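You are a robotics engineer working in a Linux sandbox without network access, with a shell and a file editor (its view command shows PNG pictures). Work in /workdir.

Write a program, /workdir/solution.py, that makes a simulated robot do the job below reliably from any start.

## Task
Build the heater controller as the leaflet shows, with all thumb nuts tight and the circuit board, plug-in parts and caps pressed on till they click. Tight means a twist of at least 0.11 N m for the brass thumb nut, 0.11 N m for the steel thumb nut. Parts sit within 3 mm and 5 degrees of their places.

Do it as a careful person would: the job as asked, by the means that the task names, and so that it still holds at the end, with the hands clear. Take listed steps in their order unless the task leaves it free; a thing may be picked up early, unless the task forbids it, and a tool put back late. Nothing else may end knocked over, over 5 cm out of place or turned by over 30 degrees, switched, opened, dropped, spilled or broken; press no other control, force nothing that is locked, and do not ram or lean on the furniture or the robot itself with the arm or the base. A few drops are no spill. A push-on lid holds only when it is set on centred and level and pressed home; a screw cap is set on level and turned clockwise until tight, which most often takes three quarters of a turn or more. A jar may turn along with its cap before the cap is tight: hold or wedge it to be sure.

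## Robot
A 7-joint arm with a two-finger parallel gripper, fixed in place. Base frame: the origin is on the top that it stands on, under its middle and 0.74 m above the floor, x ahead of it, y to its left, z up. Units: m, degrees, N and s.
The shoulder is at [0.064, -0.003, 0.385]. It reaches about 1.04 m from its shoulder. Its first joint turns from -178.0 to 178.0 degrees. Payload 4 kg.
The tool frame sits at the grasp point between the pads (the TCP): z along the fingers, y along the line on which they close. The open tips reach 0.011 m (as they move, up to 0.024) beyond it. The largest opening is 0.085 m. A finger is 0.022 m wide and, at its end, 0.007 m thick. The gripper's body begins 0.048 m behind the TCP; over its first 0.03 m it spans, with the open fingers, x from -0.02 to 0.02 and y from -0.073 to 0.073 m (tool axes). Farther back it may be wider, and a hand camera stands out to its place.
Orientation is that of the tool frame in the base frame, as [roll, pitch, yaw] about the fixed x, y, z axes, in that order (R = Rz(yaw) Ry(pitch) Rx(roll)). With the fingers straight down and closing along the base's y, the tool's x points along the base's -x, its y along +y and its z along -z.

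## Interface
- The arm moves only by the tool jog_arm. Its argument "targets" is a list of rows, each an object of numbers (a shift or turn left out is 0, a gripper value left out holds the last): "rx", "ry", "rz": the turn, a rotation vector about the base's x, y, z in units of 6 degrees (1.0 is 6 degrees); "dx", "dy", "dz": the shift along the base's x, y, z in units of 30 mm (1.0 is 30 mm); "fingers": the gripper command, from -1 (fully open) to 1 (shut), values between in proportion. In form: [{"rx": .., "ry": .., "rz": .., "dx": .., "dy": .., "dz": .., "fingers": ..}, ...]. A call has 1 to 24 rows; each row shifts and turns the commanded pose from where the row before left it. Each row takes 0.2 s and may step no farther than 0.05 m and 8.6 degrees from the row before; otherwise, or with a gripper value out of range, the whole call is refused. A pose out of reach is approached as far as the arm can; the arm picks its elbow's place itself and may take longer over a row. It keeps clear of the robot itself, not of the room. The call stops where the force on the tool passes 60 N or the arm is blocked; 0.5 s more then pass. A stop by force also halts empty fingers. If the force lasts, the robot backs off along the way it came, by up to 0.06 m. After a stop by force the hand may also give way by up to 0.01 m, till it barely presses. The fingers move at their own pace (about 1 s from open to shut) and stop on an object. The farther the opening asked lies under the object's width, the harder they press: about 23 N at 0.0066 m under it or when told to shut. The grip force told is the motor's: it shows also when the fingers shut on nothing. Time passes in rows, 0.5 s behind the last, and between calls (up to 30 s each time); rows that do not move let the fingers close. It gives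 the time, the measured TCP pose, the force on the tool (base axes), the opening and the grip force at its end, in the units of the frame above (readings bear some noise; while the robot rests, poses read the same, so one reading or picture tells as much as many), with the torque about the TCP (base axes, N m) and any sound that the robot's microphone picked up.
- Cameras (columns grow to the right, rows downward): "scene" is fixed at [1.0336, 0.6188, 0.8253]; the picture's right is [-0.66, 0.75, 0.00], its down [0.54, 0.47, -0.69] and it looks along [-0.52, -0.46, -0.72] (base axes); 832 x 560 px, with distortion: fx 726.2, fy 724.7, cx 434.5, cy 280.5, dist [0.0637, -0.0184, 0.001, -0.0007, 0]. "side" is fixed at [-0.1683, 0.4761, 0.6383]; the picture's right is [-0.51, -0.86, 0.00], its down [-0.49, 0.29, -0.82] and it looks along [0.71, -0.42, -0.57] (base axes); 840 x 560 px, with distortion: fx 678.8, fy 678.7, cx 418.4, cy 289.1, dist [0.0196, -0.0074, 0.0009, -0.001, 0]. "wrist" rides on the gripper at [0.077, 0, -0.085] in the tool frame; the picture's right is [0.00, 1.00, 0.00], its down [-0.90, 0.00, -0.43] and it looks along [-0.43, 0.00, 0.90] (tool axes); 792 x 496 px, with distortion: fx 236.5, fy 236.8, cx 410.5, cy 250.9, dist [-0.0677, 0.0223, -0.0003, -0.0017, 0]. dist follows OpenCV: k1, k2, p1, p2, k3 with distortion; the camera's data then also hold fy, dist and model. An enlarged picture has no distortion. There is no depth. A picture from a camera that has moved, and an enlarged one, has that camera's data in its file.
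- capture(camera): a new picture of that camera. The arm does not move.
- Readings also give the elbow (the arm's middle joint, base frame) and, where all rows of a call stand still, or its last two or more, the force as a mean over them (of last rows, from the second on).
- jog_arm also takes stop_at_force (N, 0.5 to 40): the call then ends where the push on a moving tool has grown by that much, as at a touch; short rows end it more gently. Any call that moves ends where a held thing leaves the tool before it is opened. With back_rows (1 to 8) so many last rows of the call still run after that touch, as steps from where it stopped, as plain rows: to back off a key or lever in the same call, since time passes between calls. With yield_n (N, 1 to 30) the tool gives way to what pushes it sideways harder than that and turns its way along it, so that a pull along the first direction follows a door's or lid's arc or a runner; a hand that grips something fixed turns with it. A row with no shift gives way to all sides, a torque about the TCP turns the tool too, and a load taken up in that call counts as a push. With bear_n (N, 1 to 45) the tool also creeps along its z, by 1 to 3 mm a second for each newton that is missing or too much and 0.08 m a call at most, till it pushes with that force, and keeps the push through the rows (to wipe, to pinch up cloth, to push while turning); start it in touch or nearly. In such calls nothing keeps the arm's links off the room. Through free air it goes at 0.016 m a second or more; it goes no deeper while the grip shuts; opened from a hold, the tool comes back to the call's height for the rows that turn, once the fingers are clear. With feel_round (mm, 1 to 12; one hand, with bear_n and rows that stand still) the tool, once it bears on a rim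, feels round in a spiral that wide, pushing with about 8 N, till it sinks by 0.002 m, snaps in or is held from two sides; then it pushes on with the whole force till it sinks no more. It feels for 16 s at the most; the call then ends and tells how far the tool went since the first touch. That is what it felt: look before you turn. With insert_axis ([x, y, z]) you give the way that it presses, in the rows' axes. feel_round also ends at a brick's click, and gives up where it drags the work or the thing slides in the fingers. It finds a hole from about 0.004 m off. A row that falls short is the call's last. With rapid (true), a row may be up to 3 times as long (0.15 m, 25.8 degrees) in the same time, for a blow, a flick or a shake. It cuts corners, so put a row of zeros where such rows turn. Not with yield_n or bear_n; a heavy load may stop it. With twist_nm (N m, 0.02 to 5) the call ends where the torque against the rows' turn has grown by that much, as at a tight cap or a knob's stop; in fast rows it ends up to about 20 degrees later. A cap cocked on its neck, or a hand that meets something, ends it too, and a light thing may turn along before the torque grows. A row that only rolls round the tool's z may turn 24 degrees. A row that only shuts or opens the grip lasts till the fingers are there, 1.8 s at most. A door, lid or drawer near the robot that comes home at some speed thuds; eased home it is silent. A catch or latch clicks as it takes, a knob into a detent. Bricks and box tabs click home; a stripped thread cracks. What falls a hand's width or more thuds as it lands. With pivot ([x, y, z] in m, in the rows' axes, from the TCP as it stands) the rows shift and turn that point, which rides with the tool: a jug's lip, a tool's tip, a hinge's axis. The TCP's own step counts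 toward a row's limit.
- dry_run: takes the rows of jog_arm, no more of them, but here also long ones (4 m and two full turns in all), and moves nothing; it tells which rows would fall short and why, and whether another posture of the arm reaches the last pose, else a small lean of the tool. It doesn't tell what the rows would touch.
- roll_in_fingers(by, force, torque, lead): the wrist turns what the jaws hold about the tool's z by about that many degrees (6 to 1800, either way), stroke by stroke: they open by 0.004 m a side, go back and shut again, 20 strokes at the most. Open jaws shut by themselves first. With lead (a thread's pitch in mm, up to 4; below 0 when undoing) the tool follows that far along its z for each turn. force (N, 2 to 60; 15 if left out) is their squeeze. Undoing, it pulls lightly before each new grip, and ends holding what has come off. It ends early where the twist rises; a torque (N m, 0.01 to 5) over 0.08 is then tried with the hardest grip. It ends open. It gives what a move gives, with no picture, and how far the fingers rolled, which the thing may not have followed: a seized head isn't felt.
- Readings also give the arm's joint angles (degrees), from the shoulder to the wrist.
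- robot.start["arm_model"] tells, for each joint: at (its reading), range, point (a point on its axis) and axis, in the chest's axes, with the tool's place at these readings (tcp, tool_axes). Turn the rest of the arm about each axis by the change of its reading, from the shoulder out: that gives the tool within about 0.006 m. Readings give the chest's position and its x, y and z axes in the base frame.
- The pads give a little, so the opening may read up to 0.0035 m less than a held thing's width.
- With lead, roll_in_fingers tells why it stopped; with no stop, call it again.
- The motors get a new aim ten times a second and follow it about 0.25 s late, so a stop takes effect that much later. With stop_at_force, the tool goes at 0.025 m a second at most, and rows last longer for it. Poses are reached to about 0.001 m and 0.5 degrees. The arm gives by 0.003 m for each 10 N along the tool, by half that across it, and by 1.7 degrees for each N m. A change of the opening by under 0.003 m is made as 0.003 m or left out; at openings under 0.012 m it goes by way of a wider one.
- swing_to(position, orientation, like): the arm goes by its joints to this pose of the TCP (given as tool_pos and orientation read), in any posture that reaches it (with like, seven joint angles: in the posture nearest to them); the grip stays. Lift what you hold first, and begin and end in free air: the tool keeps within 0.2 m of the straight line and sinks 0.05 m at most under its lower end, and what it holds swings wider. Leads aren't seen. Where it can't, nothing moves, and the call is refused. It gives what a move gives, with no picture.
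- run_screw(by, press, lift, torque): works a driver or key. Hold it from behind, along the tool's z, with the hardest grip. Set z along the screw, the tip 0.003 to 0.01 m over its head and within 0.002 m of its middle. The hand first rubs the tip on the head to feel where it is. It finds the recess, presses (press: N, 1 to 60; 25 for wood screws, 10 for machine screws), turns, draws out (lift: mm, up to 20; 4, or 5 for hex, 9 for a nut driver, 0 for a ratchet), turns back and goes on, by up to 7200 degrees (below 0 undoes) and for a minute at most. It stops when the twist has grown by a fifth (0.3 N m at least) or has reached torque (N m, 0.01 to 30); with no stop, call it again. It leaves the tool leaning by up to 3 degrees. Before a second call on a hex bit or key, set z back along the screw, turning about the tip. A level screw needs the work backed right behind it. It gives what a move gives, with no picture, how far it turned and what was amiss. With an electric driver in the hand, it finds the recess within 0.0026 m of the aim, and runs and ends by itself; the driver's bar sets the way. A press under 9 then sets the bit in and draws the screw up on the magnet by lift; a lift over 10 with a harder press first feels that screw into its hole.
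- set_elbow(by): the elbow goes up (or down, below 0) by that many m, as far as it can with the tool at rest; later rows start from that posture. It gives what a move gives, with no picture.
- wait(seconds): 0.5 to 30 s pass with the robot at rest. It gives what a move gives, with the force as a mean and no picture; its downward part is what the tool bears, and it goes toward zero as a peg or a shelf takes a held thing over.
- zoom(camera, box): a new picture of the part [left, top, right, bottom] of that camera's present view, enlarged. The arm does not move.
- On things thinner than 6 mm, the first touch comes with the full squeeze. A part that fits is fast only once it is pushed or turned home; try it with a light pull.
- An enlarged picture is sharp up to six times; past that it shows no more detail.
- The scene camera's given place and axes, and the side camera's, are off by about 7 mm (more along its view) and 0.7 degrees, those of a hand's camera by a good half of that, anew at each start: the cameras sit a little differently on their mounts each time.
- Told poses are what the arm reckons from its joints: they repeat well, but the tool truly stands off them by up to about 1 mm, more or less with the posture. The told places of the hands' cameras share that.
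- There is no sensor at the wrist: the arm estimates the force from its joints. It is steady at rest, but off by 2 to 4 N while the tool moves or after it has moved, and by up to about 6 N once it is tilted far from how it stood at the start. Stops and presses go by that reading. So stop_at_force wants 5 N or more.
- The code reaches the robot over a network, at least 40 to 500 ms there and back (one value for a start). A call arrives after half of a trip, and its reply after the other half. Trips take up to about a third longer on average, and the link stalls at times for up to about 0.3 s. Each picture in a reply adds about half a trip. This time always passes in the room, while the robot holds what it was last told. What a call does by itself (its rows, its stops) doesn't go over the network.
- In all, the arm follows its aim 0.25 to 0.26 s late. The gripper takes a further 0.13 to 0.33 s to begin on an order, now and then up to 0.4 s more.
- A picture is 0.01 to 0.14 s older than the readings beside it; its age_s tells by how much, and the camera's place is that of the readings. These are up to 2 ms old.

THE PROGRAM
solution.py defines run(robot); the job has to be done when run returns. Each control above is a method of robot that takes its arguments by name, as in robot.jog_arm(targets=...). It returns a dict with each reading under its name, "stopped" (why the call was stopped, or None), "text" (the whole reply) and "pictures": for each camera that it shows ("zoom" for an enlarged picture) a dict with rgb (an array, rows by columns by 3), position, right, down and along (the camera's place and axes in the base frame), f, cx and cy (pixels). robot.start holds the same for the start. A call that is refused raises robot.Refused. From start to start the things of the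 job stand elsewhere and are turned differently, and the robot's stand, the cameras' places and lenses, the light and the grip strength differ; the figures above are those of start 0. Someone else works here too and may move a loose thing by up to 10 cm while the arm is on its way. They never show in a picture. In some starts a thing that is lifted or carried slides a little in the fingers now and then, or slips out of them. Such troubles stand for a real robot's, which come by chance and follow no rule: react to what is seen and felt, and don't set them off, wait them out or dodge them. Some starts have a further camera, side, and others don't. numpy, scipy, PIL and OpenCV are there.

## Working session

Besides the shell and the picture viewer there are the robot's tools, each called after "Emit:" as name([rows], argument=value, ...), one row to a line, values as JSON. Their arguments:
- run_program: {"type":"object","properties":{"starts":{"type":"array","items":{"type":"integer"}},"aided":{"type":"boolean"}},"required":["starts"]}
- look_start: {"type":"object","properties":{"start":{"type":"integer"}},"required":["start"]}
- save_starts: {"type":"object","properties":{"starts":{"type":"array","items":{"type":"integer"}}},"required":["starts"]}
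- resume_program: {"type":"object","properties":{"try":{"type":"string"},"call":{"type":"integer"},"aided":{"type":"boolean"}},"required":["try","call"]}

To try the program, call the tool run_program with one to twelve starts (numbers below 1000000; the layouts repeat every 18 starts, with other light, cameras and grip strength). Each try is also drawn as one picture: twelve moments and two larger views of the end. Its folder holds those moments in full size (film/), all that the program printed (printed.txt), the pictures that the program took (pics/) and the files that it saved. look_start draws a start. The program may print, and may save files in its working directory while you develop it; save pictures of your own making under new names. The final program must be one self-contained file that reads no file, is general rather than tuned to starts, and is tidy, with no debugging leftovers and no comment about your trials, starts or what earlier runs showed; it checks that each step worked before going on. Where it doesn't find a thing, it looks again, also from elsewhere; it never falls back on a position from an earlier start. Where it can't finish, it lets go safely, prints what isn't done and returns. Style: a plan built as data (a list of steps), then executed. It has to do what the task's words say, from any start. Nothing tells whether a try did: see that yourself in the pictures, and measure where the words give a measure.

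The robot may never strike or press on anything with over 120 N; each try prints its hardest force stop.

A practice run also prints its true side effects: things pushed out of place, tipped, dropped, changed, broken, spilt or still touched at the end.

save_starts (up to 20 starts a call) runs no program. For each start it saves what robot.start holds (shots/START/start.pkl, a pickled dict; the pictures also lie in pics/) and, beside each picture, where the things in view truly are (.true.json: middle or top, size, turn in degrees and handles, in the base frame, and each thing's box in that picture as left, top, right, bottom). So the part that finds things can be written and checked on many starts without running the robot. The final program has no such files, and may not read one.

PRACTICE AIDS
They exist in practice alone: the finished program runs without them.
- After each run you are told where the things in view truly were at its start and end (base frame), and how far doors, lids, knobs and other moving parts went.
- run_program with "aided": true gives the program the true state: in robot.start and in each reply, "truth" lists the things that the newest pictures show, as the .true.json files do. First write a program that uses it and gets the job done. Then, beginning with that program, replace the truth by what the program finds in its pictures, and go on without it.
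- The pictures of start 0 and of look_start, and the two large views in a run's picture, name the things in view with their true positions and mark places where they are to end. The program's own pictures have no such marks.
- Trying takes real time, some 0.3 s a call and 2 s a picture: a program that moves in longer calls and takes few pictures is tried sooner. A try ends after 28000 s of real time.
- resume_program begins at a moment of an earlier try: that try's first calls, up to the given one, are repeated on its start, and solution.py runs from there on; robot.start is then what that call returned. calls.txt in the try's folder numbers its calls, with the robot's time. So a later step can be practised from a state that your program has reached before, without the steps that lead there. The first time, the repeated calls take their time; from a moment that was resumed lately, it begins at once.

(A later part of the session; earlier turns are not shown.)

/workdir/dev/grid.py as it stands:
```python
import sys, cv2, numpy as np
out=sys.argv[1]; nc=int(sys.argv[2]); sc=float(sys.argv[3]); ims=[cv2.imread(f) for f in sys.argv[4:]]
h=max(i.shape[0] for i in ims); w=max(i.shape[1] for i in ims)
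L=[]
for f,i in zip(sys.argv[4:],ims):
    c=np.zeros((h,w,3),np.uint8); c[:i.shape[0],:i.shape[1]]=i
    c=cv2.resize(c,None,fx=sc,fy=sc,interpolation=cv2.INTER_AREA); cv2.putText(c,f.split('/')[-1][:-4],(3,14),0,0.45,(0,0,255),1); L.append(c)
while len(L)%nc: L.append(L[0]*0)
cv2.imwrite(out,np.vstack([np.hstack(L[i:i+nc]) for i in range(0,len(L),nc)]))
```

```bash
cd /workdir; d=$(ls -d runs/* | tail -1); cut -c1-190 $d/log.txt | grep -v zoom; ls $d/pics | head -8
```

```text
coarse [525.26 -12.21 17.70 | 0.00 0.00 0.20]
#1 t=3/2 jog_arm {'n': 1, 'd': [0, 0, 0], 'w': 60.0} -> [-178.4  440.   280.1] F=[-0.2, 0.1, 0.1] w=60.4 g=0.0  {"joints allow a turn about the tool's z of": [340.0, -100.0]}
#2 t=5/3 swing_to {'err': 0.5} -> [-14.9 236.8 224.8] F=[0.0, 2.3, -0.9] w=60.4 g=0.1  
#3 t=7/4 swing_to {'err': 0.1} -> [ 18.3 -19.3 174.6] F=[1.3, 1.2, -0.9] w=60.4 g=0.2  
#5 t=10/5 swing_to {'err': 0.6} -> [-56.3 -52.7 156.3] F=[2.2, 0.0, -0.1] w=60.4 g=0.2  
#7 t=19/8 swing_to {'err': 1.9} -> [ -9.7   9.8 176.4] F=[1.2, 0.3, -0.5] w=60.4 g=0.0  
#9 t=26/10 swing_to {'err': 0.3} -> [ 47.5  44.2 163.2] F=[-0.1, 1.3, -0.6] w=60.4 g=0.0  
#11 t=34/13 swing_to {'err': 1.3} -> [-26.8   0.3 174.9] F=[2.1, 0.9, 0.2] w=60.4 g=0.0  
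chassis [522.05 -9.36 17.62 | 0.02 -0.03 -0.01] mount [-1.09 0.63 -1.41 | -0.47 0.25 0.34]
#14 t=38/18 jog_arm {'n': 1, 'd': [0, 0, 0], 'w': 85.0} -> [-24.1  -1.9 174.9] F=[2.8, 1.0, 0.2] w=85.1 g=0.0  {"joints allow a turn about the tool's z of": [230.0, -230.0]}
#15 t=41/19 swing_to {'err': 1.2} -> [-282.4  144.1  238. ] F=[2.0, 1.3, 0.4] w=85.1 g=0.1  
#17 t=43/20 swing_to {'err': 0.4} -> [-138.8  117.8  235.8] F=[0.4, 0.8, -1.5] w=85.1 g=0.0  
#19 t=45/21 swing_to {'err': 0.9} -> [ 60.2 121.5 236.1] F=[-0.5, -0.1, -1.4] w=85.1 g=0.1  
#21 t=47/22 swing_to {'err': 0.4} -> [199.5 114.5 216.5] F=[0.7, 1.0, -0.2] w=85.1 g=0.1  
#23 t=49/23 swing_to {'err': 0.3} -> [198.3 -57.9 217.2] F=[1.2, -1.1, -1.4] w=85.1 g=0.0  
#25 t=52/25 swing_to {'err': 0.5} -> [ 59.9 -63.4 235.7] F=[-0.3, 0.1, -0.5] w=85.1 g=0.1  
#27 t=54/26 swing_to {'err': 1.4} -> [-140.   -60.7  235.7] F=[2.4, 2.8, -0.8] w=85.1 g=0.0  
#29 t=56/27 swing_to {'err': 1.1} -> [-279.3  -79.1  237.7] F=[1.6, -1.1, 0.7] w=85.1 g=0.1  
#31 t=59/28 swing_to {'err': 0.2} -> [-34.    1.3 129.9] F=[0.8, -0.7, -1.0] w=85.1 g=0.0  
start told [0.00 0.00 0.00 | 0.00 0.00 0.00] cam [0.17 0.57 -0.14 | 0.06 -0.03 0.04] seen [0.01 0.43 -0.13 | 0.06 -0.03 0.03] 0.9
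#33 t=60/29 jog_arm {'n': 1, 'd': [0.0, 0.0, 0.0]} -> [-34.    1.3 129.8] F=[0.7, -0.8, -1.1] w=85.1 g=0.0  {"joints allow a turn about the tool's z of": [230.0, -230.0]}
[0, 0, 0] told [0.00 0.00 -0.10 | 0.00 0.00 0.00] cam [0.14 0.57 -0.31 | 0.06 -0.01 0.04] seen [-0.07 0.40 -0.28 | 0.06 -0.01 0.03] 0.89
#35 t=61/30 jog_arm {'n': 1, 'd': [0.0, 0.0, 0.0]} -> [-34.    1.3 129.8] F=[0.9, -0.6, -1.1] w=85.1 g=0.0  {"joints allow a turn about the tool's z of": [230.0, -230.0]}
[0, 0, 0] told [0.00 0.00 -0.10 | 0.00 0.00 0.00] cam [0.15 0.57 -0.32 | 0.06 -0.02 0.04] seen [-0.04 0.41 -0.26 | 0.06 -0.02 0.03] 0.89
#37 t=62/31 jog_arm {'n': 1, 'd': [0.0, 0.0, 0.0]} -> [-34.    1.3 129.8] F=[0.7, -0.6, -1.1] w=85.1 g=0.1  {"joints allow a turn about the tool's z of": [230.0, -230.0]}
[0, 0, 0] told [0.00 0.00 -0.10 | 0.00 0.00 0.00] cam [0.15 0.47 -0.32 | 0.06 -0.01 0.04] seen [-0.05 0.40 -0.25 | 0.06 -0.02 0.03] 0.89
#39 t=64/32 jog_arm {'n': 1, 'd': [0.3, 0.0, 0.0]} -> [-34.    1.3 129.8] F=[0.8, -0.7, -1.2] w=85.1 g=0.0  {"joints allow a turn about the tool's z of": [230.0, -230.0]}
[0.3, 0, 0] told [0.00 0.00 -0.10 | 0.00 0.00 0.00] cam [0.15 0.47 -0.32 | 0.06 -0.01 0.04] seen [-0.05 0.40 -0.25 | 0.06 -0.02 0.03] 0.89
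#41 t=65/33 jog_arm {'n': 1, 'd': [0.3, 0.0, 0.0]} -> [-33.2   0.6 129.8] F=[0.4, -0.1, -0.7] w=85.1 g=0.0  {"joints allow a turn about the tool's z of": [230.0, -230.0]}
[0.3, 0, 0] told [0.80 -0.70 -0.10 | 0.00 0.00 0.00] cam [0.74 -0.32 -0.21 | 0.07 -0.01 0.03] seen [0.69 -0.38 -0.36 | 0.07 -0.01 0.03] 0.88
#43 t=66/34 jog_arm {'n': 1, 'd': [0.0, 0.3, 0.0]} -> [-33.2   0.6 129.8] F=[0.1, -0.3, -0.8] w=85.1 g=0.0  {"joints allow a turn about the tool's z of": [230.0, -230.0]}
[0, 0.3, 0] told [0.80 -0.70 -0.10 | 0.00 0.00 0.00] cam [0.64 -0.23 -0.21 | 0.06 -0.01 0.04] seen [0.64 -0.32 -0.33 | 0.06 -0.01 0.03] 0.88
#45 t=67/35 jog_arm {'n': 1, 'd': [0.0, -0.3, 0.0]} -> [-33.2   0.6 129.8] F=[0.0, 0.0, -0.7] w=85.1 g=0.0  {"joints allow a turn about the tool's z of": [230.0, -230.0]}
[0, -0.3, 0] told [0.80 -0.70 -0.10 | 0.00 0.00 0.00] cam [0.64 -0.22 -0.21 | 0.07 -0.01 0.03] seen [0.63 -0.33 -0.33 | 0.07 -0.01 0.03] 0.88
#47 t=68/36 jog_arm {'n': 1, 'd': [0.0, 0.0, -10.0]} -> [-33.5   0.6 120.1] F=[2.0, -0.8, 0.1] w=85.1 g=0.0  {"joints allow a turn about the tool's z of": [230.0, -230.0]}
[0, 0, -10] told [0.50 -0.70 -9.80 | 0.00 0.10 -0.00] cam [0.24 -0.42 -10.01 | 0.07 -0.01 0.03] seen [0.26 -0.32 -9.93 | 0.07 -0.01 0.03] 0.88
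#49 t=69/37 jog_arm {'n': 1, 'd': [0.0, 0.0, -10.0]} -> [-33.3   0.6 109.9] F=[1.2, 0.6, 1.5] w=85.1 g=0.0  {"joints allow a turn about the tool's z of": [230.0, -230.0]}
[0, 0, -10] told [0.70 -0.70 -20.00 | 0.00 0.10 -0.00] cam [0.29 -0.50 -20.06 | 0.08 0.03 0.03] seen [0.31 -0.28 -20.08 | 0.08 0.02 0.02] 0.88
#51 t=71/38 jog_arm {'n': 1, 'd': [0.0, 0.0, 20.0]} -> [-33.3   0.7 129.7] F=[2.3, 0.4, -2.1] w=85.1 g=0.0  {"joints allow a turn about the tool's z of": [230.0, -230.0]}
[0, 0, 20] told [0.70 -0.60 -0.20 | 0.00 0.00 0.00] cam [0.73 -0.52 -0.60 | 0.07 -0.00 0.04] seen [0.55 -0.32 -0.42 | 0.07 -0.00 0.03] 0.88
#53 t=73/39 wait {'seconds': 1} -> [-33.4   0.7 129.7] F=[2.3, 0.4, -2.2] w=85.1 g=0.0  
wait told [0.60 -0.60 -0.20 | 0.00 0.00 0.00] cam [0.74 -0.52 -0.51 | 0.07 -0.01 0.04] seen [0.56 -0.31 -0.32 | 0.07 -0.01 0.03] 0.88
#55 t=74/40 jog_arm {'n': 1, 'd': [0.0, 0.0, 0.0]} -> [-33.7   1.  129.6] F=[2.5, -0.3, -1.8] w=85.1 g=0.1  {"joints allow a turn about the tool's z of": [230.0, -230.0]}
rz0.3 told [0.30 -0.30 -0.30 | 0.00 -0.00 0.50] cam [0.46 0.11 -0.34 | 0.06 -0.03 0.52] seen [0.28 0.03 -0.46 | 0.06 -0.03 0.53] 0.88
#57 t=75/41 jog_arm {'n': 1, 'd': [0.0, 0.0, 0.0]} -> [-33.8   1.  129.5] F=[2.3, -0.1, -2.2] w=85.1 g=0.1  {"joints allow a turn about the tool's z of": [230.0, -230.0]}
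rz0.3 told [0.20 -0.30 -0.40 | 0.00 -0.00 1.00] cam [0.01 0.07 -0.81 | 0.07 -0.01 1.01] seen [0.15 -0.00 -0.59 | 0.07 -0.01 1.02] 0.9
#59 t=76/42 jog_arm {'n': 1, 'd': [0.0, 0.0, 0.0]} -> [-33.4   1.5 129.1] F=[0.9, -0.3, -2.1] w=85.1 g=0.1  {"joints allow a turn about the tool's z of": [230.0, -230.0]}
rz-0.6 told [0.60 0.20 -0.80 | 0.00 0.10 0.10] cam [0.49 0.33 -0.77 | 0.09 0.02 0.17] seen [0.52 0.33 -0.75 | 0.09 0.02 0.17] 0.89
#61 t=78/44 jog_arm {'n': 1, 'd': [0.0, 0.0, 0.0]} -> [-33.3   1.4 129.4] F=[0.8, -0.4, -2.0] w=85.1 g=0.1  {"joints allow a turn about the tool's z of": [230.0, -230.0]}
rx.3 told [0.70 0.10 -0.50 | 0.00 -0.00 0.10] cam [0.54 0.33 -0.51 | 0.09 -0.01 0.17] seen [0.65 0.30 -0.56 | 0.09 -0.01 0.16] 0.88
000_scene.json
000_scene.png
000_side.json
000_side.png
000_wrist.json
000_wrist.png
005_zoom.json
005_zoom.png
```

```bash
cd /workdir; d=$(ls -d runs/* | tail -1); ls $d/pics | grep png | tr '\n' ' '; ls $d/*.pkl | xargs -n1 basename | tr '\n' ' '; python3 dev/grid.py dev/t.png 4 0.6 $(ls $d/pics/*zoom.png | head -14)
```

```text
000_scene.png 000_side.png 000_wrist.png 005_zoom.png 008_zoom.png 011_zoom.png 014_zoom.png 017_zoom.png 018_zoom.png 022_zoom.png 024_zoom.png 026_zoom.png 029_zoom.png 031_zoom.png 033_zoom.png 036_zoom.png 038_zoom.png 040_zoom.png 043_zoom.png 045_zoom.png 047_zoom.png 049_zoom.png 051_zoom.png 054_zoom.png 056_zoom.png 058_zoom.png 060_zoom.png 063_zoom.png 065_zoom.png 067_zoom.png 069_zoom.png 072_zoom.png 074_zoom.png cal.pkl v0004.pkl v0006.pkl v0008.pkl v0010.pkl v0012.pkl v0013.pkl v0016.pkl v0018.pkl v0020.pkl v0022.pkl v0024.pkl v0026.pkl v0028.pkl v0030.pkl v0032.pkl v0034.pkl v0036.pkl v0038.pkl v0040.pkl v0042.pkl v0044.pkl v0046.pkl v0048.pkl v0050.pkl v0052.pkl v0054.pkl v0056.pkl v0058.pkl v0060.pkl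 v0062.pkl 
```

View /workdir/dev/t.png

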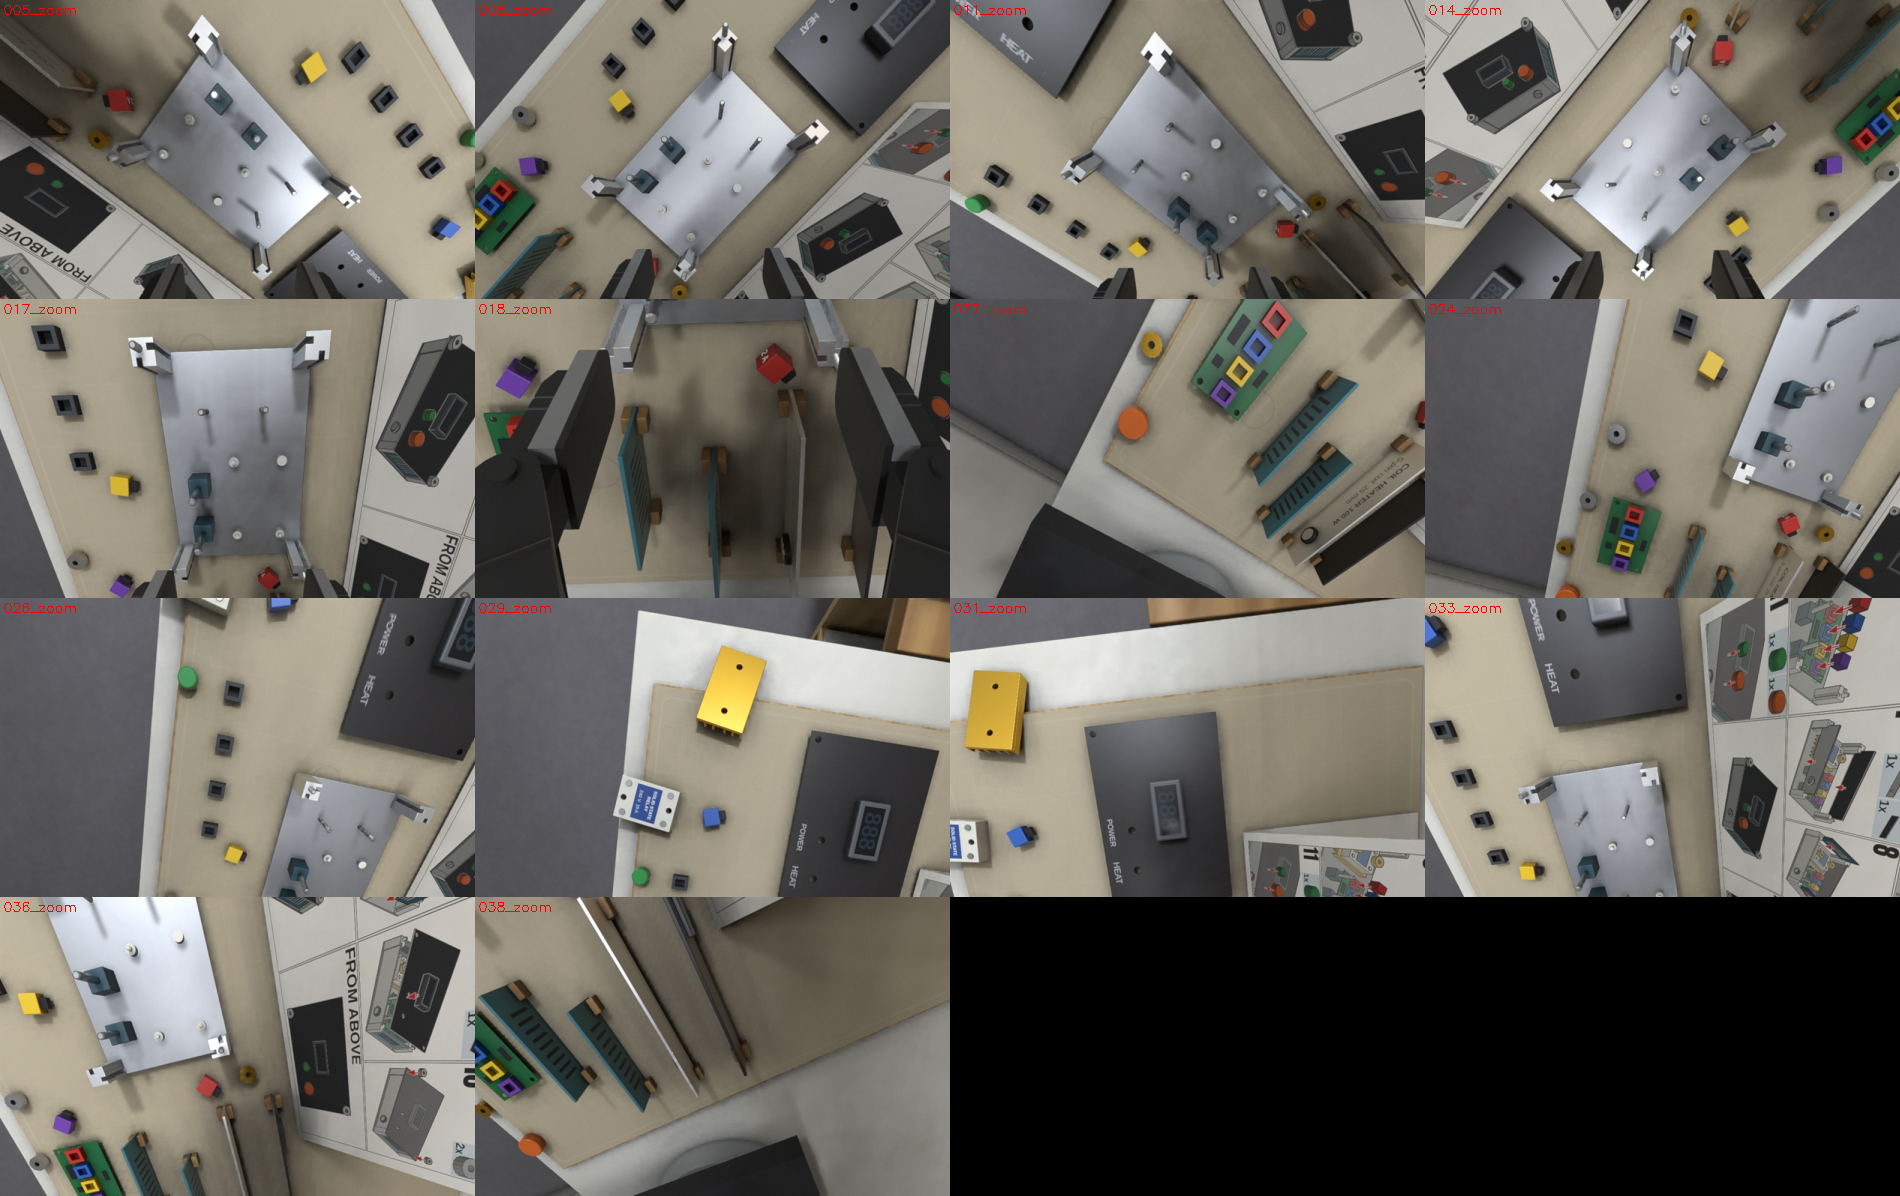

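Emit:
run_program(starts=[1,2,3,4,7,8,9,10,11,13,14,15])

```text
start 1: the program ran to its end; ended at 70 s after 29 calls; force stops 0; side effects: none; picture: runs/007_start1/film.png
truly, at the start (base frame, m): gold heat sink middle [0.883, 0.118, 0.017], turned 99.0 degrees; white relay middle [0.791, 0.113, 0.021], turned -40.0 degrees; silver socket panel middle [0.337, -0.101, 0.036], turned -180.0 degrees; black mains panel middle [0.337, -0.159, 0.036], turned -180.0 degrees; teal vent panel middle [0.357, 0.006, 0.036], turned -180.0 degrees; teal vent panel middle [0.317, -0.047, 0.036], turned -180.0 degrees; black controller lid middle [0.81, -0.095, 0.027], turned -180.0 degrees; brass thumb nut middle [0.333, 0.148, 0.008], turned -154.0 degrees; brass thumb nut middle [0.466, 0.08, 0.017], turned 163.0 degrees; green circuit board middle [0.372, 0.08, 0.024], turned -180.0 degrees; red fuse middle [0.691, 0.008, 0.018], turned 79.0 degrees; blue timer module middle [0.575, 0.125, 0.018], turned -16.0 degrees; yellow capacitor middle [0.732, 0.045, 0.018], turned -161.0 degrees; purple sensor module middle [0.598, 0.047, 0.018], turned 161.0 degrees; steel thumb nut middle [0.52, 0.046, 0.017], turned -178.0 degrees; steel thumb nut middle [0.265, 0.026, 0.017], turned 35.0 degrees
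truly, at the end (base frame, m): gold heat sink middle [0.883, 0.118, 0.017], turned 99.0 degrees; white relay middle [0.791, 0.113, 0.021], turned -40.0 degrees; silver socket panel middle [0.337, -0.101, 0.036], turned -180.0 degrees; black mains panel middle [0.337, -0.159, 0.036], turned -180.0 degrees; teal vent panel middle [0.357, 0.006, 0.036], turned -180.0 degrees; teal vent panel middle [0.317, -0.047, 0.036], turned -180.0 degrees; black controller lid middle [0.81, -0.095, 0.027], turned -180.0 degrees; brass thumb nut middle [0.333, 0.148, 0.008], turned -154.0 degrees; brass thumb nut middle [0.466, 0.08, 0.017], turned 163.0 degrees; green circuit board middle [0.372, 0.08, 0.024], turned -180.0 degrees; red fuse middle [0.691, 0.008, 0.018], turned 79.0 degrees; blue timer module middle [0.575, 0.125, 0.018], turned -16.0 degrees; yellow capacitor middle [0.732, 0.045, 0.018], turned -161.0 degrees; purple sensor module middle [0.598, 0.047, 0.018], turned 161.0 degrees; steel thumb nut middle [0.52, 0.046, 0.017], turned -178.0 degrees; steel thumb nut middle [0.265, 0.026, 0.017], turned 35.0 degrees

start 2: the program ran to its end; ended at 56 s after 29 calls; force stops 0; side effects: none; picture: runs/007_start2/film.png
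truly, at the start (base frame, m): gold heat sink middle [0.861, -0.349, 0.017], turned -64.0 degrees; white relay middle [0.805, -0.244, 0.021], turned -63.0 degrees; silver socket panel middle [0.343, -0.062, 0.036], turned 135.0 degrees; black mains panel middle [0.303, -0.103, 0.036], turned 135.0 degrees; teal vent panel middle [0.433, -0.001, 0.036], turned 135.0 degrees; teal vent panel middle [0.368, -0.01, 0.036], turned 135.0 degrees; black controller lid middle [0.683, -0.392, 0.027], turned 135.0 degrees; brass thumb nut middle [0.458, 0.153, 0.017], turned 99.0 degrees; brass thumb nut middle [0.317, 0.102, 0.006], turned -173.0 degrees; green circuit board middle [0.496, 0.041, 0.024], turned 135.0 degrees; red fuse middle [0.499, -0.044, 0.018], turned -24.0 degrees; blue timer module middle [0.526, -0.023, 0.018], turned 69.0 degrees; yellow capacitor middle [0.766, -0.16, 0.018], turned 7.0 degrees; purple sensor module middle [0.641, 0.001, 0.011], turned 23.0 degrees; steel thumb nut middle [0.244, -0.11, 0.017], turned -97.0 degrees; steel thumb nut middle [0.44, 0.201, 0.008], turned 144.0 degrees
truly, at the end (base frame, m): gold heat sink middle [0.861, -0.349, 0.017], turned -64.0 degrees; white relay middle [0.805, -0.244, 0.021], turned -63.0 degrees; silver socket panel middle [0.343, -0.062, 0.036], turned 135.0 degrees; black mains panel middle [0.303, -0.103, 0.036], turned 135.0 degrees; teal vent panel middle [0.433, -0.001, 0.036], turned 135.0 degrees; teal vent panel middle [0.368, -0.01, 0.036], turned 135.0 degrees; black controller lid middle [0.683, -0.392, 0.027], turned 135.0 degrees; brass thumb nut middle [0.458, 0.153, 0.017], turned 99.0 degrees; brass thumb nut middle [0.317, 0.102, 0.006], turned -173.0 degrees; green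 circuit board middle [0.496, 0.041, 0.024], turned 135.0 degrees; red fuse middle [0.499, -0.044, 0.018], turned -24.0 degrees; blue timer module middle [0.526, -0.023, 0.018], turned 69.0 degrees; yellow capacitor middle [0.766, -0.16, 0.018], turned 7.0 degrees; purple sensor module middle [0.641, 0.001, 0.011], turned 23.0 degrees; steel thumb nut middle [0.244, -0.11, 0.017], turned -97.0 degrees; steel thumb nut middle [0.44, 0.201, 0.008], turned 144.0 degrees

start 3: the program ran to its end; ended at 59 s after 29 calls; force stops 0; side effects: none; picture: runs/007_start3/film.png
truly, at the start (base frame, m): gold heat sink middle [0.865, 0.164, 0.017], turned 61.0 degrees; white relay middle [0.767, 0.177, 0.021], turned -86.0 degrees; silver socket panel middle [0.287, -0.001, 0.036], turned -180.0 degrees; black mains panel middle [0.287, -0.059, 0.036], turned -180.0 degrees; teal vent panel middle [0.307, 0.106, 0.036], turned -180.0 degrees; teal vent panel middle [0.267, 0.053, 0.036], turned -180.0 degrees; black controller lid middle [0.76, 0.005, 0.027], turned -180.0 degrees; brass thumb nut middle [0.4, 0.124, 0.017], turned 37.0 degrees; brass thumb nut middle [0.256, 0.199, 0.017], turned -22.0 degrees; green circuit board middle [0.322, 0.18, 0.024], turned -180.0 degrees; red fuse middle [0.716, 0.231, 0.018], turned 35.0 degrees; blue timer module middle [0.761, 0.234, 0.018], turned 68.0 degrees; yellow capacitor middle [0.202, 0.256, 0.009], turned 113.0 degrees; purple sensor module middle [0.418, 0.254, 0.009], turned 102.0 degrees; steel thumb nut middle [0.264, -0.129, 0.017], turned 123.0 degrees; steel thumb nut middle [0.305, 0.253, 0.008], turned 176.0 degrees
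truly, at the end (base frame, m): gold heat sink middle [0.865, 0.164, 0.017], turned 61.0 degrees; white relay middle [0.767, 0.177, 0.021], turned -86.0 degrees; silver socket panel middle [0.287, -0.001, 0.036], turned -180.0 degrees; black mains panel middle [0.287, -0.059, 0.036], turned -180.0 degrees; teal vent panel middle [0.307, 0.106, 0.036], turned -180.0 degrees; teal vent panel middle [0.267, 0.053, 0.036], turned -180.0 degrees; black controller lid middle [0.76, 0.005, 0.027], turned -180.0 degrees; brass thumb nut middle [0.4, 0.124, 0.017], turned 37.0 degrees; brass thumb nut middle [0.256, 0.199, 0.017], turned -22.0 degrees; green circuit board middle [0.322, 0.18, 0.024], turned -180.0 degrees; red fuse middle [0.716, 0.231, 0.018], turned 35.0 degrees; blue timer module middle [0.761, 0.234, 0.018], turned 68.0 degrees; yellow capacitor middle [0.202, 0.256, 0.009], turned 113.0 degrees; purple sensor module middle [0.418, 0.254, 0.009], turned 102.0 degrees; steel thumb nut middle [0.264, -0.129, 0.017], turned 123.0 degrees; steel thumb nut middle [0.305, 0.253, 0.008], turned 176.0 degrees

start 4: the program ran to its end; ended at 71 s after 29 calls; force stops 0; side effects: none; picture: runs/007_start4/film.png
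truly, at the start (base frame, m): gold heat sink middle [0.848, 0.161, 0.017], turned -13.0 degrees; white relay middle [0.747, 0.165, 0.021], turned -180.0 degrees; silver socket panel middle [0.287, -0.001, 0.036], turned -180.0 degrees; black mains panel middle [0.287, -0.059, 0.036], turned -180.0 degrees; teal vent panel middle [0.307, 0.106, 0.036], turned -180.0 degrees; teal vent panel middle [0.267, 0.053, 0.036], turned -180.0 degrees; black controller lid middle [0.76, 0.005, 0.027], turned -180.0 degrees; brass thumb nut middle [0.145, 0.203, 0.008], turned 97.0 degrees; brass thumb nut middle [0.503, 0.257, 0.008], turned -176.0 degrees; green circuit board middle [0.322, 0.18, 0.024], turned -180.0 degrees; red fuse middle [0.592, 0.151, 0.018], turned 174.0 degrees; blue timer module middle [0.703, 0.142, 0.018], turned 8.0 degrees; yellow capacitor middle [0.719, 0.229, 0.018], turned -25.0 degrees; purple sensor module middle [0.451, 0.177, 0.018], turned -75.0 degrees; steel thumb nut middle [0.511, 0.135, 0.017], turned 137.0 degrees; steel thumb nut middle [0.397, 0.042, 0.017], turned 60.0 degrees
truly, at the end (base frame, m): gold heat sink middle [0.848, 0.161, 0.017], turned -13.0 degrees; white relay middle [0.747, 0.165, 0.021], turned -180.0 degrees; silver socket panel middle [0.287, -0.001, 0.036], turned -180.0 degrees; black mains panel middle [0.287, -0.059, 0.036], turned -180.0 degrees; teal vent panel middle [0.307, 0.106, 0.036], turned -180.0 degrees; teal vent panel middle [0.267, 0.053, 0.036], turned -180.0 degrees; black controller lid middle [0.76, 0.005, 0.027], turned -180.0 degrees; brass thumb nut middle [0.145, 0.203, 0.008], turned 97.0 degrees; brass thumb nut middle [0.503, 0.257, 0.008], turned -176.0 degrees; green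 circuit board middle [0.322, 0.18, 0.024], turned -180.0 degrees; red fuse middle [0.592, 0.151, 0.018], turned 174.0 degrees; blue timer module middle [0.703, 0.142, 0.018], turned 8.0 degrees; yellow capacitor middle [0.719, 0.229, 0.018], turned -25.0 degrees; purple sensor module middle [0.451, 0.177, 0.018], turned -75.0 degrees; steel thumb nut middle [0.511, 0.135, 0.017], turned 137.0 degrees; steel thumb nut middle [0.397, 0.042, 0.017], turned 60.0 degrees

start 7: the program ran to its end; ended at 72 s after 30 calls; force stops 0; side effects: none; picture: runs/007_start7/film.png
truly, at the start (base frame, m): gold heat sink middle [0.861, 0.235, 0.017], turned -125.0 degrees; white relay middle [0.747, 0.215, 0.021], turned -180.0 degrees; silver socket panel middle [0.287, 0.049, 0.036], turned -180.0 degrees; black mains panel middle [0.287, -0.009, 0.036], turned -180.0 degrees; teal vent panel middle [0.307, 0.156, 0.036], turned -180.0 degrees; teal vent panel middle [0.267, 0.103, 0.036], turned -180.0 degrees; black controller lid middle [0.76, 0.055, 0.027], turned -180.0 degrees; brass thumb nut middle [0.196, 0.299, 0.006], turned 68.0 degrees; brass thumb nut middle [0.445, 0.213, 0.017], turned 158.0 degrees; green circuit board middle [0.322, 0.23, 0.024], turned -180.0 degrees; red fuse middle [0.676, 0.157, 0.018], turned -123.0 degrees; blue timer module middle [0.627, 0.285, 0.018], turned 103.0 degrees; yellow capacitor middle [0.494, 0.182, 0.018], turned -8.0 degrees; purple sensor module middle [0.892, 0.155, 0.01], turned 0.0 degrees; steel thumb nut middle [0.5, 0.281, 0.017], turned -179.0 degrees; steel thumb nut middle [0.197, 0.16, 0.017], turned 126.0 degrees
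truly, at the end (base frame, m): gold heat sink middle [0.861, 0.235, 0.017], turned -125.0 degrees; white relay middle [0.747, 0.215, 0.021], turned -180.0 degrees; silver socket panel middle [0.287, 0.049, 0.036], turned -180.0 degrees; black mains panel middle [0.287, -0.009, 0.036], turned -180.0 degrees; teal vent panel middle [0.307, 0.156, 0.036], turned -180.0 degrees; teal vent panel middle [0.267, 0.103, 0.036], turned -180.0 degrees; black controller lid middle [0.76, 0.055, 0.027], turned -180.0 degrees; brass thumb nut middle [0.196, 0.299, 0.006], turned 68.0 degrees; brass thumb nut middle [0.445, 0.213, 0.017], turned 158.0 degrees; green circuit board middle [0.322, 0.23, 0.024], turned -180.0 degrees; red fuse middle [0.676, 0.157, 0.018], turned -123.0 degrees; blue timer module middle [0.627, 0.285, 0.018], turned 103.0 degrees; yellow capacitor middle [0.494, 0.182, 0.018], turned -8.0 degrees; purple sensor module middle [0.892, 0.155, 0.01], turned 0.0 degrees; steel thumb nut middle [0.5, 0.281, 0.017], turned -179.0 degrees; steel thumb nut middle [0.197, 0.16, 0.017], turned 126.0 degrees

start 8: the program ran to its end; ended at 77 s after 29 calls; force stops 0; side effects: none; picture: runs/007_start8/film.png
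truly, at the start (base frame, m): gold heat sink middle [0.872, 0.214, 0.017], turned 171.0 degrees; white relay middle [0.716, 0.129, 0.021], turned 52.0 degrees; silver socket panel middle [0.287, -0.001, 0.036], turned 180.0 degrees; black mains panel middle [0.287, -0.059, 0.036], turned 180.0 degrees; teal vent panel middle [0.307, 0.106, 0.036], turned 180.0 degrees; teal vent panel middle [0.267, 0.053, 0.036], turned 180.0 degrees; black controller lid middle [0.76, 0.005, 0.027], turned 180.0 degrees; brass thumb nut middle [0.399, 0.231, 0.017], turned 142.0 degrees; brass thumb nut middle [0.184, 0.233, 0.017], turned -32.0 degrees; green circuit board middle [0.322, 0.18, 0.024], turned 180.0 degrees; red fuse middle [0.536, 0.231, 0.018], turned 0.0 degrees; blue timer module middle [0.693, 0.218, 0.018], turned 151.0 degrees; yellow capacitor middle [0.61, 0.127, 0.018], turned -177.0 degrees; purple sensor module middle [0.55, 0.194, 0.018], turned -77.0 degrees; steel thumb nut middle [0.153, 0.19, 0.008], turned -81.0 degrees; steel thumb nut middle [0.247, 0.253, 0.008], turned 175.0 degrees
truly, at the end (base frame, m): gold heat sink middle [0.872, 0.214, 0.017], turned 171.0 degrees; white relay middle [0.716, 0.129, 0.021], turned 52.0 degrees; silver socket panel middle [0.287, -0.001, 0.036], turned 180.0 degrees; black mains panel middle [0.287, -0.059, 0.036], turned 180.0 degrees; teal vent panel middle [0.307, 0.106, 0.036], turned 180.0 degrees; teal vent panel middle [0.267, 0.053, 0.036], turned 180.0 degrees; black controller lid middle [0.76, 0.005, 0.027], turned 180.0 degrees; brass thumb nut middle [0.399, 0.231, 0.017], turned 142.0 degrees; brass thumb nut middle [0.184, 0.233, 0.017], turned -32.0 degrees; green circuit board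 middle [0.322, 0.18, 0.024], turned 180.0 degrees; red fuse middle [0.536, 0.231, 0.018], turned 0.0 degrees; blue timer module middle [0.693, 0.218, 0.018], turned 151.0 degrees; yellow capacitor middle [0.61, 0.127, 0.018], turned -177.0 degrees; purple sensor module middle [0.55, 0.194, 0.018], turned -77.0 degrees; steel thumb nut middle [0.153, 0.19, 0.008], turned -81.0 degrees; steel thumb nut middle [0.247, 0.253, 0.008], turned 175.0 degrees

start 9: the program ran to its end; ended at 63 s after 29 calls; force stops 0; side effects: none; picture: runs/007_start9/film.png
truly, at the start (base frame, m): gold heat sink middle [0.658, -0.633, 0.017], turned -180.0 degrees; white relay middle [0.599, -0.515, 0.021], turned -32.0 degrees; silver socket panel middle [0.131, -0.345, 0.036], turned 135.0 degrees; black mains panel middle [0.091, -0.386, 0.036], turned 135.0 degrees; teal vent panel middle [0.221, -0.284, 0.036], turned 135.0 degrees; teal vent panel middle [0.156, -0.293, 0.036], turned 135.0 degrees; black controller lid middle [0.47, -0.675, 0.027], turned 135.0 degrees; brass thumb nut middle [0.014, -0.306, 0.017], turned 117.0 degrees; brass thumb nut middle [0.036, -0.246, 0.008], turned 44.0 degrees; green circuit board middle [0.284, -0.242, 0.024], turned 135.0 degrees; red fuse middle [0.526, -0.534, 0.018], turned -144.0 degrees; blue timer module middle [0.379, -0.339, 0.018], turned -75.0 degrees; yellow capacitor middle [0.466, -0.466, 0.018], turned -16.0 degrees; purple sensor module middle [0.572, -0.427, 0.007], turned 85.0 degrees; steel thumb nut middle [0.348, -0.376, 0.017], turned -164.0 degrees; steel thumb nut middle [0.273, -0.124, 0.008], turned 130.0 degrees
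truly, at the end (base frame, m): gold heat sink middle [0.658, -0.633, 0.017], turned -180.0 degrees; white relay middle [0.599, -0.515, 0.021], turned -32.0 degrees; silver socket panel middle [0.131, -0.345, 0.036], turned 135.0 degrees; black mains panel middle [0.091, -0.386, 0.036], turned 135.0 degrees; teal vent panel middle [0.221, -0.284, 0.036], turned 135.0 degrees; teal vent panel middle [0.156, -0.293, 0.036], turned 135.0 degrees; black controller lid middle [0.47, -0.675, 0.027], turned 135.0 degrees; brass thumb nut middle [0.014, -0.306, 0.017], turned 117.0 degrees; brass thumb nut middle [0.036, -0.246, 0.008], turned 44.0 degrees; green circuit board middle [0.284, -0.242, 0.024], turned 135.0 degrees; red fuse middle [0.526, -0.534, 0.018], turned -144.0 degrees; blue timer module middle [0.379, -0.339, 0.018], turned -75.0 degrees; yellow capacitor middle [0.466, -0.466, 0.018], turned -16.0 degrees; purple sensor module middle [0.572, -0.427, 0.007], turned 85.0 degrees; steel thumb nut middle [0.348, -0.376, 0.017], turned -164.0 degrees; steel thumb nut middle [0.273, -0.124, 0.008], turned 130.0 degrees

start 10: the program ran to its end; ended at 62 s after 30 calls; force stops 0; side effects: none; picture: runs/007_start10/film.png
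truly, at the start (base frame, m): gold heat sink middle [0.801, -0.372, 0.017], turned -90.0 degrees; white relay middle [0.674, -0.354, 0.021], turned -174.0 degrees; silver socket panel middle [0.273, -0.133, 0.036], turned 135.0 degrees; black mains panel middle [0.232, -0.174, 0.036], turned 135.0 degrees; teal vent panel middle [0.363, -0.071, 0.036], turned 135.0 degrees; teal vent panel middle [0.297, -0.081, 0.036], turned 135.0 degrees; black controller lid middle [0.612, -0.463, 0.027], turned 135.0 degrees; brass thumb nut middle [0.507, -0.166, 0.017], turned 9.0 degrees; brass thumb nut middle [0.51, -0.019, 0.008], turned -43.0 degrees; green circuit board middle [0.426, -0.03, 0.024], turned 135.0 degrees; red fuse middle [0.714, -0.296, 0.018], turned 129.0 degrees; blue timer module middle [0.602, -0.271, 0.018], turned -145.0 degrees; yellow capacitor middle [0.628, -0.307, 0.018], turned -125.0 degrees; purple sensor module middle [0.574, -0.195, 0.018], turned -25.0 degrees; steel thumb nut middle [0.196, -0.204, 0.017], turned -84.0 degrees; steel thumb nut middle [0.26, 0.003, 0.017], turned 90.0 degrees
truly, at the end (base frame, m): gold heat sink middle [0.801, -0.372, 0.017], turned -90.0 degrees; white relay middle [0.674, -0.354, 0.021], turned -174.0 degrees; silver socket panel middle [0.273, -0.133, 0.036], turned 135.0 degrees; black mains panel middle [0.232, -0.174, 0.036], turned 135.0 degrees; teal vent panel middle [0.363, -0.071, 0.036], turned 135.0 degrees; teal vent panel middle [0.297, -0.081, 0.036], turned 135.0 degrees; black controller lid middle [0.612, -0.463, 0.027], turned 135.0 degrees; brass thumb nut middle [0.507, -0.166, 0.017], turned 9.0 degrees; brass thumb nut middle [0.51, -0.019, 0.008], turned -43.0 degrees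; green circuit board middle [0.426, -0.03, 0.024], turned 135.0 degrees; red fuse middle [0.714, -0.296, 0.018], turned 129.0 degrees; blue timer module middle [0.602, -0.271, 0.018], turned -145.0 degrees; yellow capacitor middle [0.628, -0.307, 0.018], turned -125.0 degrees; purple sensor module middle [0.574, -0.195, 0.018], turned -25.0 degrees; steel thumb nut middle [0.196, -0.204, 0.017], turned -84.0 degrees; steel thumb nut middle [0.26, 0.003, 0.017], turned 90.0 degrees

start 11: the program ran to its end; ended at 57 s after 30 calls; force stops 0; side effects: none; picture: runs/007_start11/film.png
truly, at the start (base frame, m): gold heat sink middle [0.547, -0.188, 0.015], turned -38.0 degrees; white relay middle [0.605, -0.089, 0.021], turned 68.0 degrees; silver socket panel middle [0.399, 0.413, 0.036], turned 90.0 degrees; black mains panel middle [0.341, 0.413, 0.036], turned 90.0 degrees; teal vent panel middle [0.506, 0.393, 0.036], turned 90.0 degrees; teal vent panel middle [0.453, 0.433, 0.036], turned 90.0 degrees; black controller lid middle [0.405, -0.06, 0.027], turned 90.0 degrees; brass thumb nut middle [0.652, 0.261, 0.008], turned -93.0 degrees; brass thumb nut middle [0.476, 0.521, 0.017], turned 17.0 degrees; green circuit board middle [0.58, 0.378, 0.024], turned 90.0 degrees; red fuse middle [0.654, 0.398, 0.009], turned 0.0 degrees; blue timer module middle [0.535, -0.029, 0.018], turned -142.0 degrees; yellow capacitor middle [0.637, 0.106, 0.018], turned 6.0 degrees; purple sensor module middle [0.543, 0.036, 0.018], turned -179.0 degrees; steel thumb nut middle [0.53, 0.247, 0.017], turned -178.0 degrees; steel thumb nut middle [0.282, 0.441, 0.017], turned 143.0 degrees
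truly, at the end (base frame, m): gold heat sink middle [0.547, -0.188, 0.015], turned -38.0 degrees; white relay middle [0.605, -0.089, 0.021], turned 68.0 degrees; silver socket panel middle [0.399, 0.413, 0.036], turned 90.0 degrees; black mains panel middle [0.341, 0.413, 0.036], turned 90.0 degrees; teal vent panel middle [0.506, 0.393, 0.036], turned 90.0 degrees; teal vent panel middle [0.453, 0.433, 0.036], turned 90.0 degrees; black controller lid middle [0.405, -0.06, 0.027], turned 90.0 degrees; brass thumb nut middle [0.652, 0.261, 0.008], turned -93.0 degrees; brass thumb nut middle [0.476, 0.521, 0.017], turned 17.0 degrees; green circuit board middle [0.58, 0.378, 0.024], turned 90.0 degrees; red fuse middle [0.654, 0.398, 0.009], turned 0.0 degrees; blue timer module middle [0.535, -0.029, 0.018], turned -142.0 degrees; yellow capacitor middle [0.637, 0.106, 0.018], turned 6.0 degrees; purple sensor module middle [0.543, 0.036, 0.018], turned -179.0 degrees; steel thumb nut middle [0.53, 0.247, 0.017], turned -178.0 degrees; steel thumb nut middle [0.282, 0.441, 0.017], turned 143.0 degrees

start 13: the program ran to its end; ended at 67 s after 29 calls; force stops 0; side effects: none; picture: runs/007_start13/film.png
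truly, at the start (base frame, m): gold heat sink middle [0.864, 0.281, 0.017], turned 57.0 degrees; white relay middle [0.668, 0.226, 0.021], turned -92.0 degrees; silver socket panel middle [0.287, 0.099, 0.036], turned -180.0 degrees; black mains panel middle [0.287, 0.041, 0.036], turned -180.0 degrees; teal vent panel middle [0.307, 0.206, 0.036], turned -180.0 degrees; teal vent panel middle [0.267, 0.153, 0.036], turned -180.0 degrees; black controller lid middle [0.76, 0.105, 0.027], turned -180.0 degrees; brass thumb nut middle [0.148, 0.139, 0.008], turned -100.0 degrees; brass thumb nut middle [0.204, 0.2, 0.017], turned -91.0 degrees; green circuit board middle [0.322, 0.28, 0.024], turned -180.0 degrees; red fuse middle [0.507, 0.296, 0.018], turned 101.0 degrees; blue timer module middle [0.652, 0.352, 0.007], turned 81.0 degrees; yellow capacitor middle [0.556, 0.32, 0.018], turned -166.0 degrees; purple sensor module middle [0.715, 0.316, 0.018], turned 90.0 degrees; steel thumb nut middle [0.429, 0.242, 0.017], turned -60.0 degrees; steel thumb nut middle [0.271, -0.006, 0.017], turned -132.0 degrees
truly, at the end (base frame, m): gold heat sink middle [0.864, 0.281, 0.017], turned 57.0 degrees; white relay middle [0.668, 0.226, 0.021], turned -92.0 degrees; silver socket panel middle [0.287, 0.099, 0.036], turned -180.0 degrees; black mains panel middle [0.287, 0.041, 0.036], turned -180.0 degrees; teal vent panel middle [0.307, 0.206, 0.036], turned -180.0 degrees; teal vent panel middle [0.267, 0.153, 0.036], turned -180.0 degrees; black controller lid middle [0.76, 0.105, 0.027], turned -180.0 degrees; brass thumb nut middle [0.148, 0.139, 0.008], turned -100.0 degrees; brass thumb nut middle [0.204, 0.2, 0.017], turned -91.0 degrees; green circuit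 board middle [0.322, 0.28, 0.024], turned -180.0 degrees; red fuse middle [0.507, 0.296, 0.018], turned 101.0 degrees; blue timer module middle [0.652, 0.352, 0.007], turned 81.0 degrees; yellow capacitor middle [0.556, 0.32, 0.018], turned -166.0 degrees; purple sensor module middle [0.715, 0.316, 0.018], turned 90.0 degrees; steel thumb nut middle [0.429, 0.242, 0.017], turned -60.0 degrees; steel thumb nut middle [0.271, -0.006, 0.017], turned -132.0 degrees

start 14: the program ran to its end; ended at 59 s after 30 calls; force stops 0; side effects: none; picture: runs/007_start14/film.png
truly, at the start (base frame, m): gold heat sink middle [0.802, -0.435, 0.017], turned 52.0 degrees; white relay middle [0.67, -0.346, 0.021], turned -89.0 degrees; silver socket panel middle [0.273, -0.133, 0.036], turned 135.0 degrees; black mains panel middle [0.232, -0.174, 0.036], turned 135.0 degrees; teal vent panel middle [0.363, -0.071, 0.036], turned 135.0 degrees; teal vent panel middle [0.297, -0.081, 0.036], turned 135.0 degrees; black controller lid middle [0.612, -0.463, 0.027], turned 135.0 degrees; brass thumb nut middle [0.279, 0.014, 0.017], turned 47.0 degrees; brass thumb nut middle [0.367, 0.015, 0.017], turned 28.0 degrees; green circuit board middle [0.426, -0.03, 0.024], turned 135.0 degrees; red fuse middle [0.604, -0.149, 0.018], turned 177.0 degrees; blue timer module middle [0.435, -0.121, 0.018], turned 46.0 degrees; yellow capacitor middle [0.611, -0.301, 0.018], turned -69.0 degrees; purple sensor module middle [0.488, -0.069, 0.018], turned -115.0 degrees; steel thumb nut middle [0.533, -0.086, 0.017], turned 85.0 degrees; steel thumb nut middle [0.4, -0.156, 0.017], turned 10.0 degrees
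truly, at the end (base frame, m): gold heat sink middle [0.802, -0.435, 0.017], turned 52.0 degrees; white relay middle [0.67, -0.346, 0.021], turned -89.0 degrees; silver socket panel middle [0.273, -0.133, 0.036], turned 135.0 degrees; black mains panel middle [0.232, -0.174, 0.036], turned 135.0 degrees; teal vent panel middle [0.363, -0.071, 0.036], turned 135.0 degrees; teal vent panel middle [0.297, -0.081, 0.036], turned 135.0 degrees; black controller lid middle [0.612, -0.463, 0.027], turned 135.0 degrees; brass thumb nut middle [0.279, 0.014, 0.017], turned 47.0 degrees; brass thumb nut middle [0.367, 0.015, 0.017], turned 28.0 degrees; green circuit board middle [0.426, -0.03, 0.024], turned 135.0 degrees; red fuse middle [0.604, -0.149, 0.018], turned 177.0 degrees; blue timer module middle [0.435, -0.121, 0.018], turned 46.0 degrees; yellow capacitor middle [0.611, -0.301, 0.018], turned -69.0 degrees; purple sensor module middle [0.488, -0.069, 0.018], turned -115.0 degrees; steel thumb nut middle [0.533, -0.086, 0.017], turned 85.0 degrees; steel thumb nut middle [0.4, -0.156, 0.017], turned 10.0 degrees

start 15: the program ran to its end; ended at 64 s after 29 calls; force stops 0; side effects: none; picture: runs/007_start15/film.png
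truly, at the start (base frame, m): gold heat sink middle [0.839, 0.299, 0.017], turned 49.0 degrees; white relay middle [0.621, 0.335, 0.021], turned 78.0 degrees; silver socket panel middle [0.287, 0.099, 0.036], turned -180.0 degrees; black mains panel middle [0.287, 0.041, 0.036], turned -180.0 degrees; teal vent panel middle [0.307, 0.206, 0.036], turned -180.0 degrees; teal vent panel middle [0.267, 0.153, 0.036], turned -180.0 degrees; black controller lid middle [0.76, 0.105, 0.027], turned -180.0 degrees; brass thumb nut middle [0.428, 0.235, 0.017], turned -21.0 degrees; brass thumb nut middle [0.174, 0.305, 0.017], turned 55.0 degrees; green circuit board middle [0.322, 0.28, 0.024], turned -180.0 degrees; red fuse middle [0.515, 0.044, 0.018], turned 161.0 degrees; blue timer module middle [0.744, 0.304, 0.018], turned -152.0 degrees; yellow capacitor middle [0.492, 0.248, 0.018], turned -91.0 degrees; purple sensor module middle [0.693, 0.323, 0.018], turned 106.0 degrees; steel thumb nut middle [0.178, 0.066, 0.017], turned -153.0 degrees; steel thumb nut middle [0.135, 0.171, 0.006], turned -130.0 degrees
truly, at the end (base frame, m): gold heat sink middle [0.839, 0.299, 0.017], turned 49.0 degrees; white relay middle [0.621, 0.335, 0.021], turned 78.0 degrees; silver socket panel middle [0.287, 0.099, 0.036], turned -180.0 degrees; black mains panel middle [0.287, 0.041, 0.036], turned -180.0 degrees; teal vent panel middle [0.307, 0.206, 0.036], turned -180.0 degrees; teal vent panel middle [0.267, 0.153, 0.036], turned -180.0 degrees; black controller lid middle [0.76, 0.105, 0.027], turned -180.0 degrees; brass thumb nut middle [0.428, 0.235, 0.017], turned -21.0 degrees; brass thumb nut middle [0.174, 0.305, 0.017], turned 55.0 degrees; green circuit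 board middle [0.322, 0.28, 0.024], turned -180.0 degrees; red fuse middle [0.515, 0.044, 0.018], turned 161.0 degrees; blue timer module middle [0.744, 0.304, 0.018], turned -152.0 degrees; yellow capacitor middle [0.492, 0.248, 0.018], turned -91.0 degrees; purple sensor module middle [0.693, 0.323, 0.018], turned 106.0 degrees; steel thumb nut middle [0.178, 0.066, 0.017], turned -153.0 degrees; steel thumb nut middle [0.135, 0.171, 0.006], turned -130.0 degrees
```

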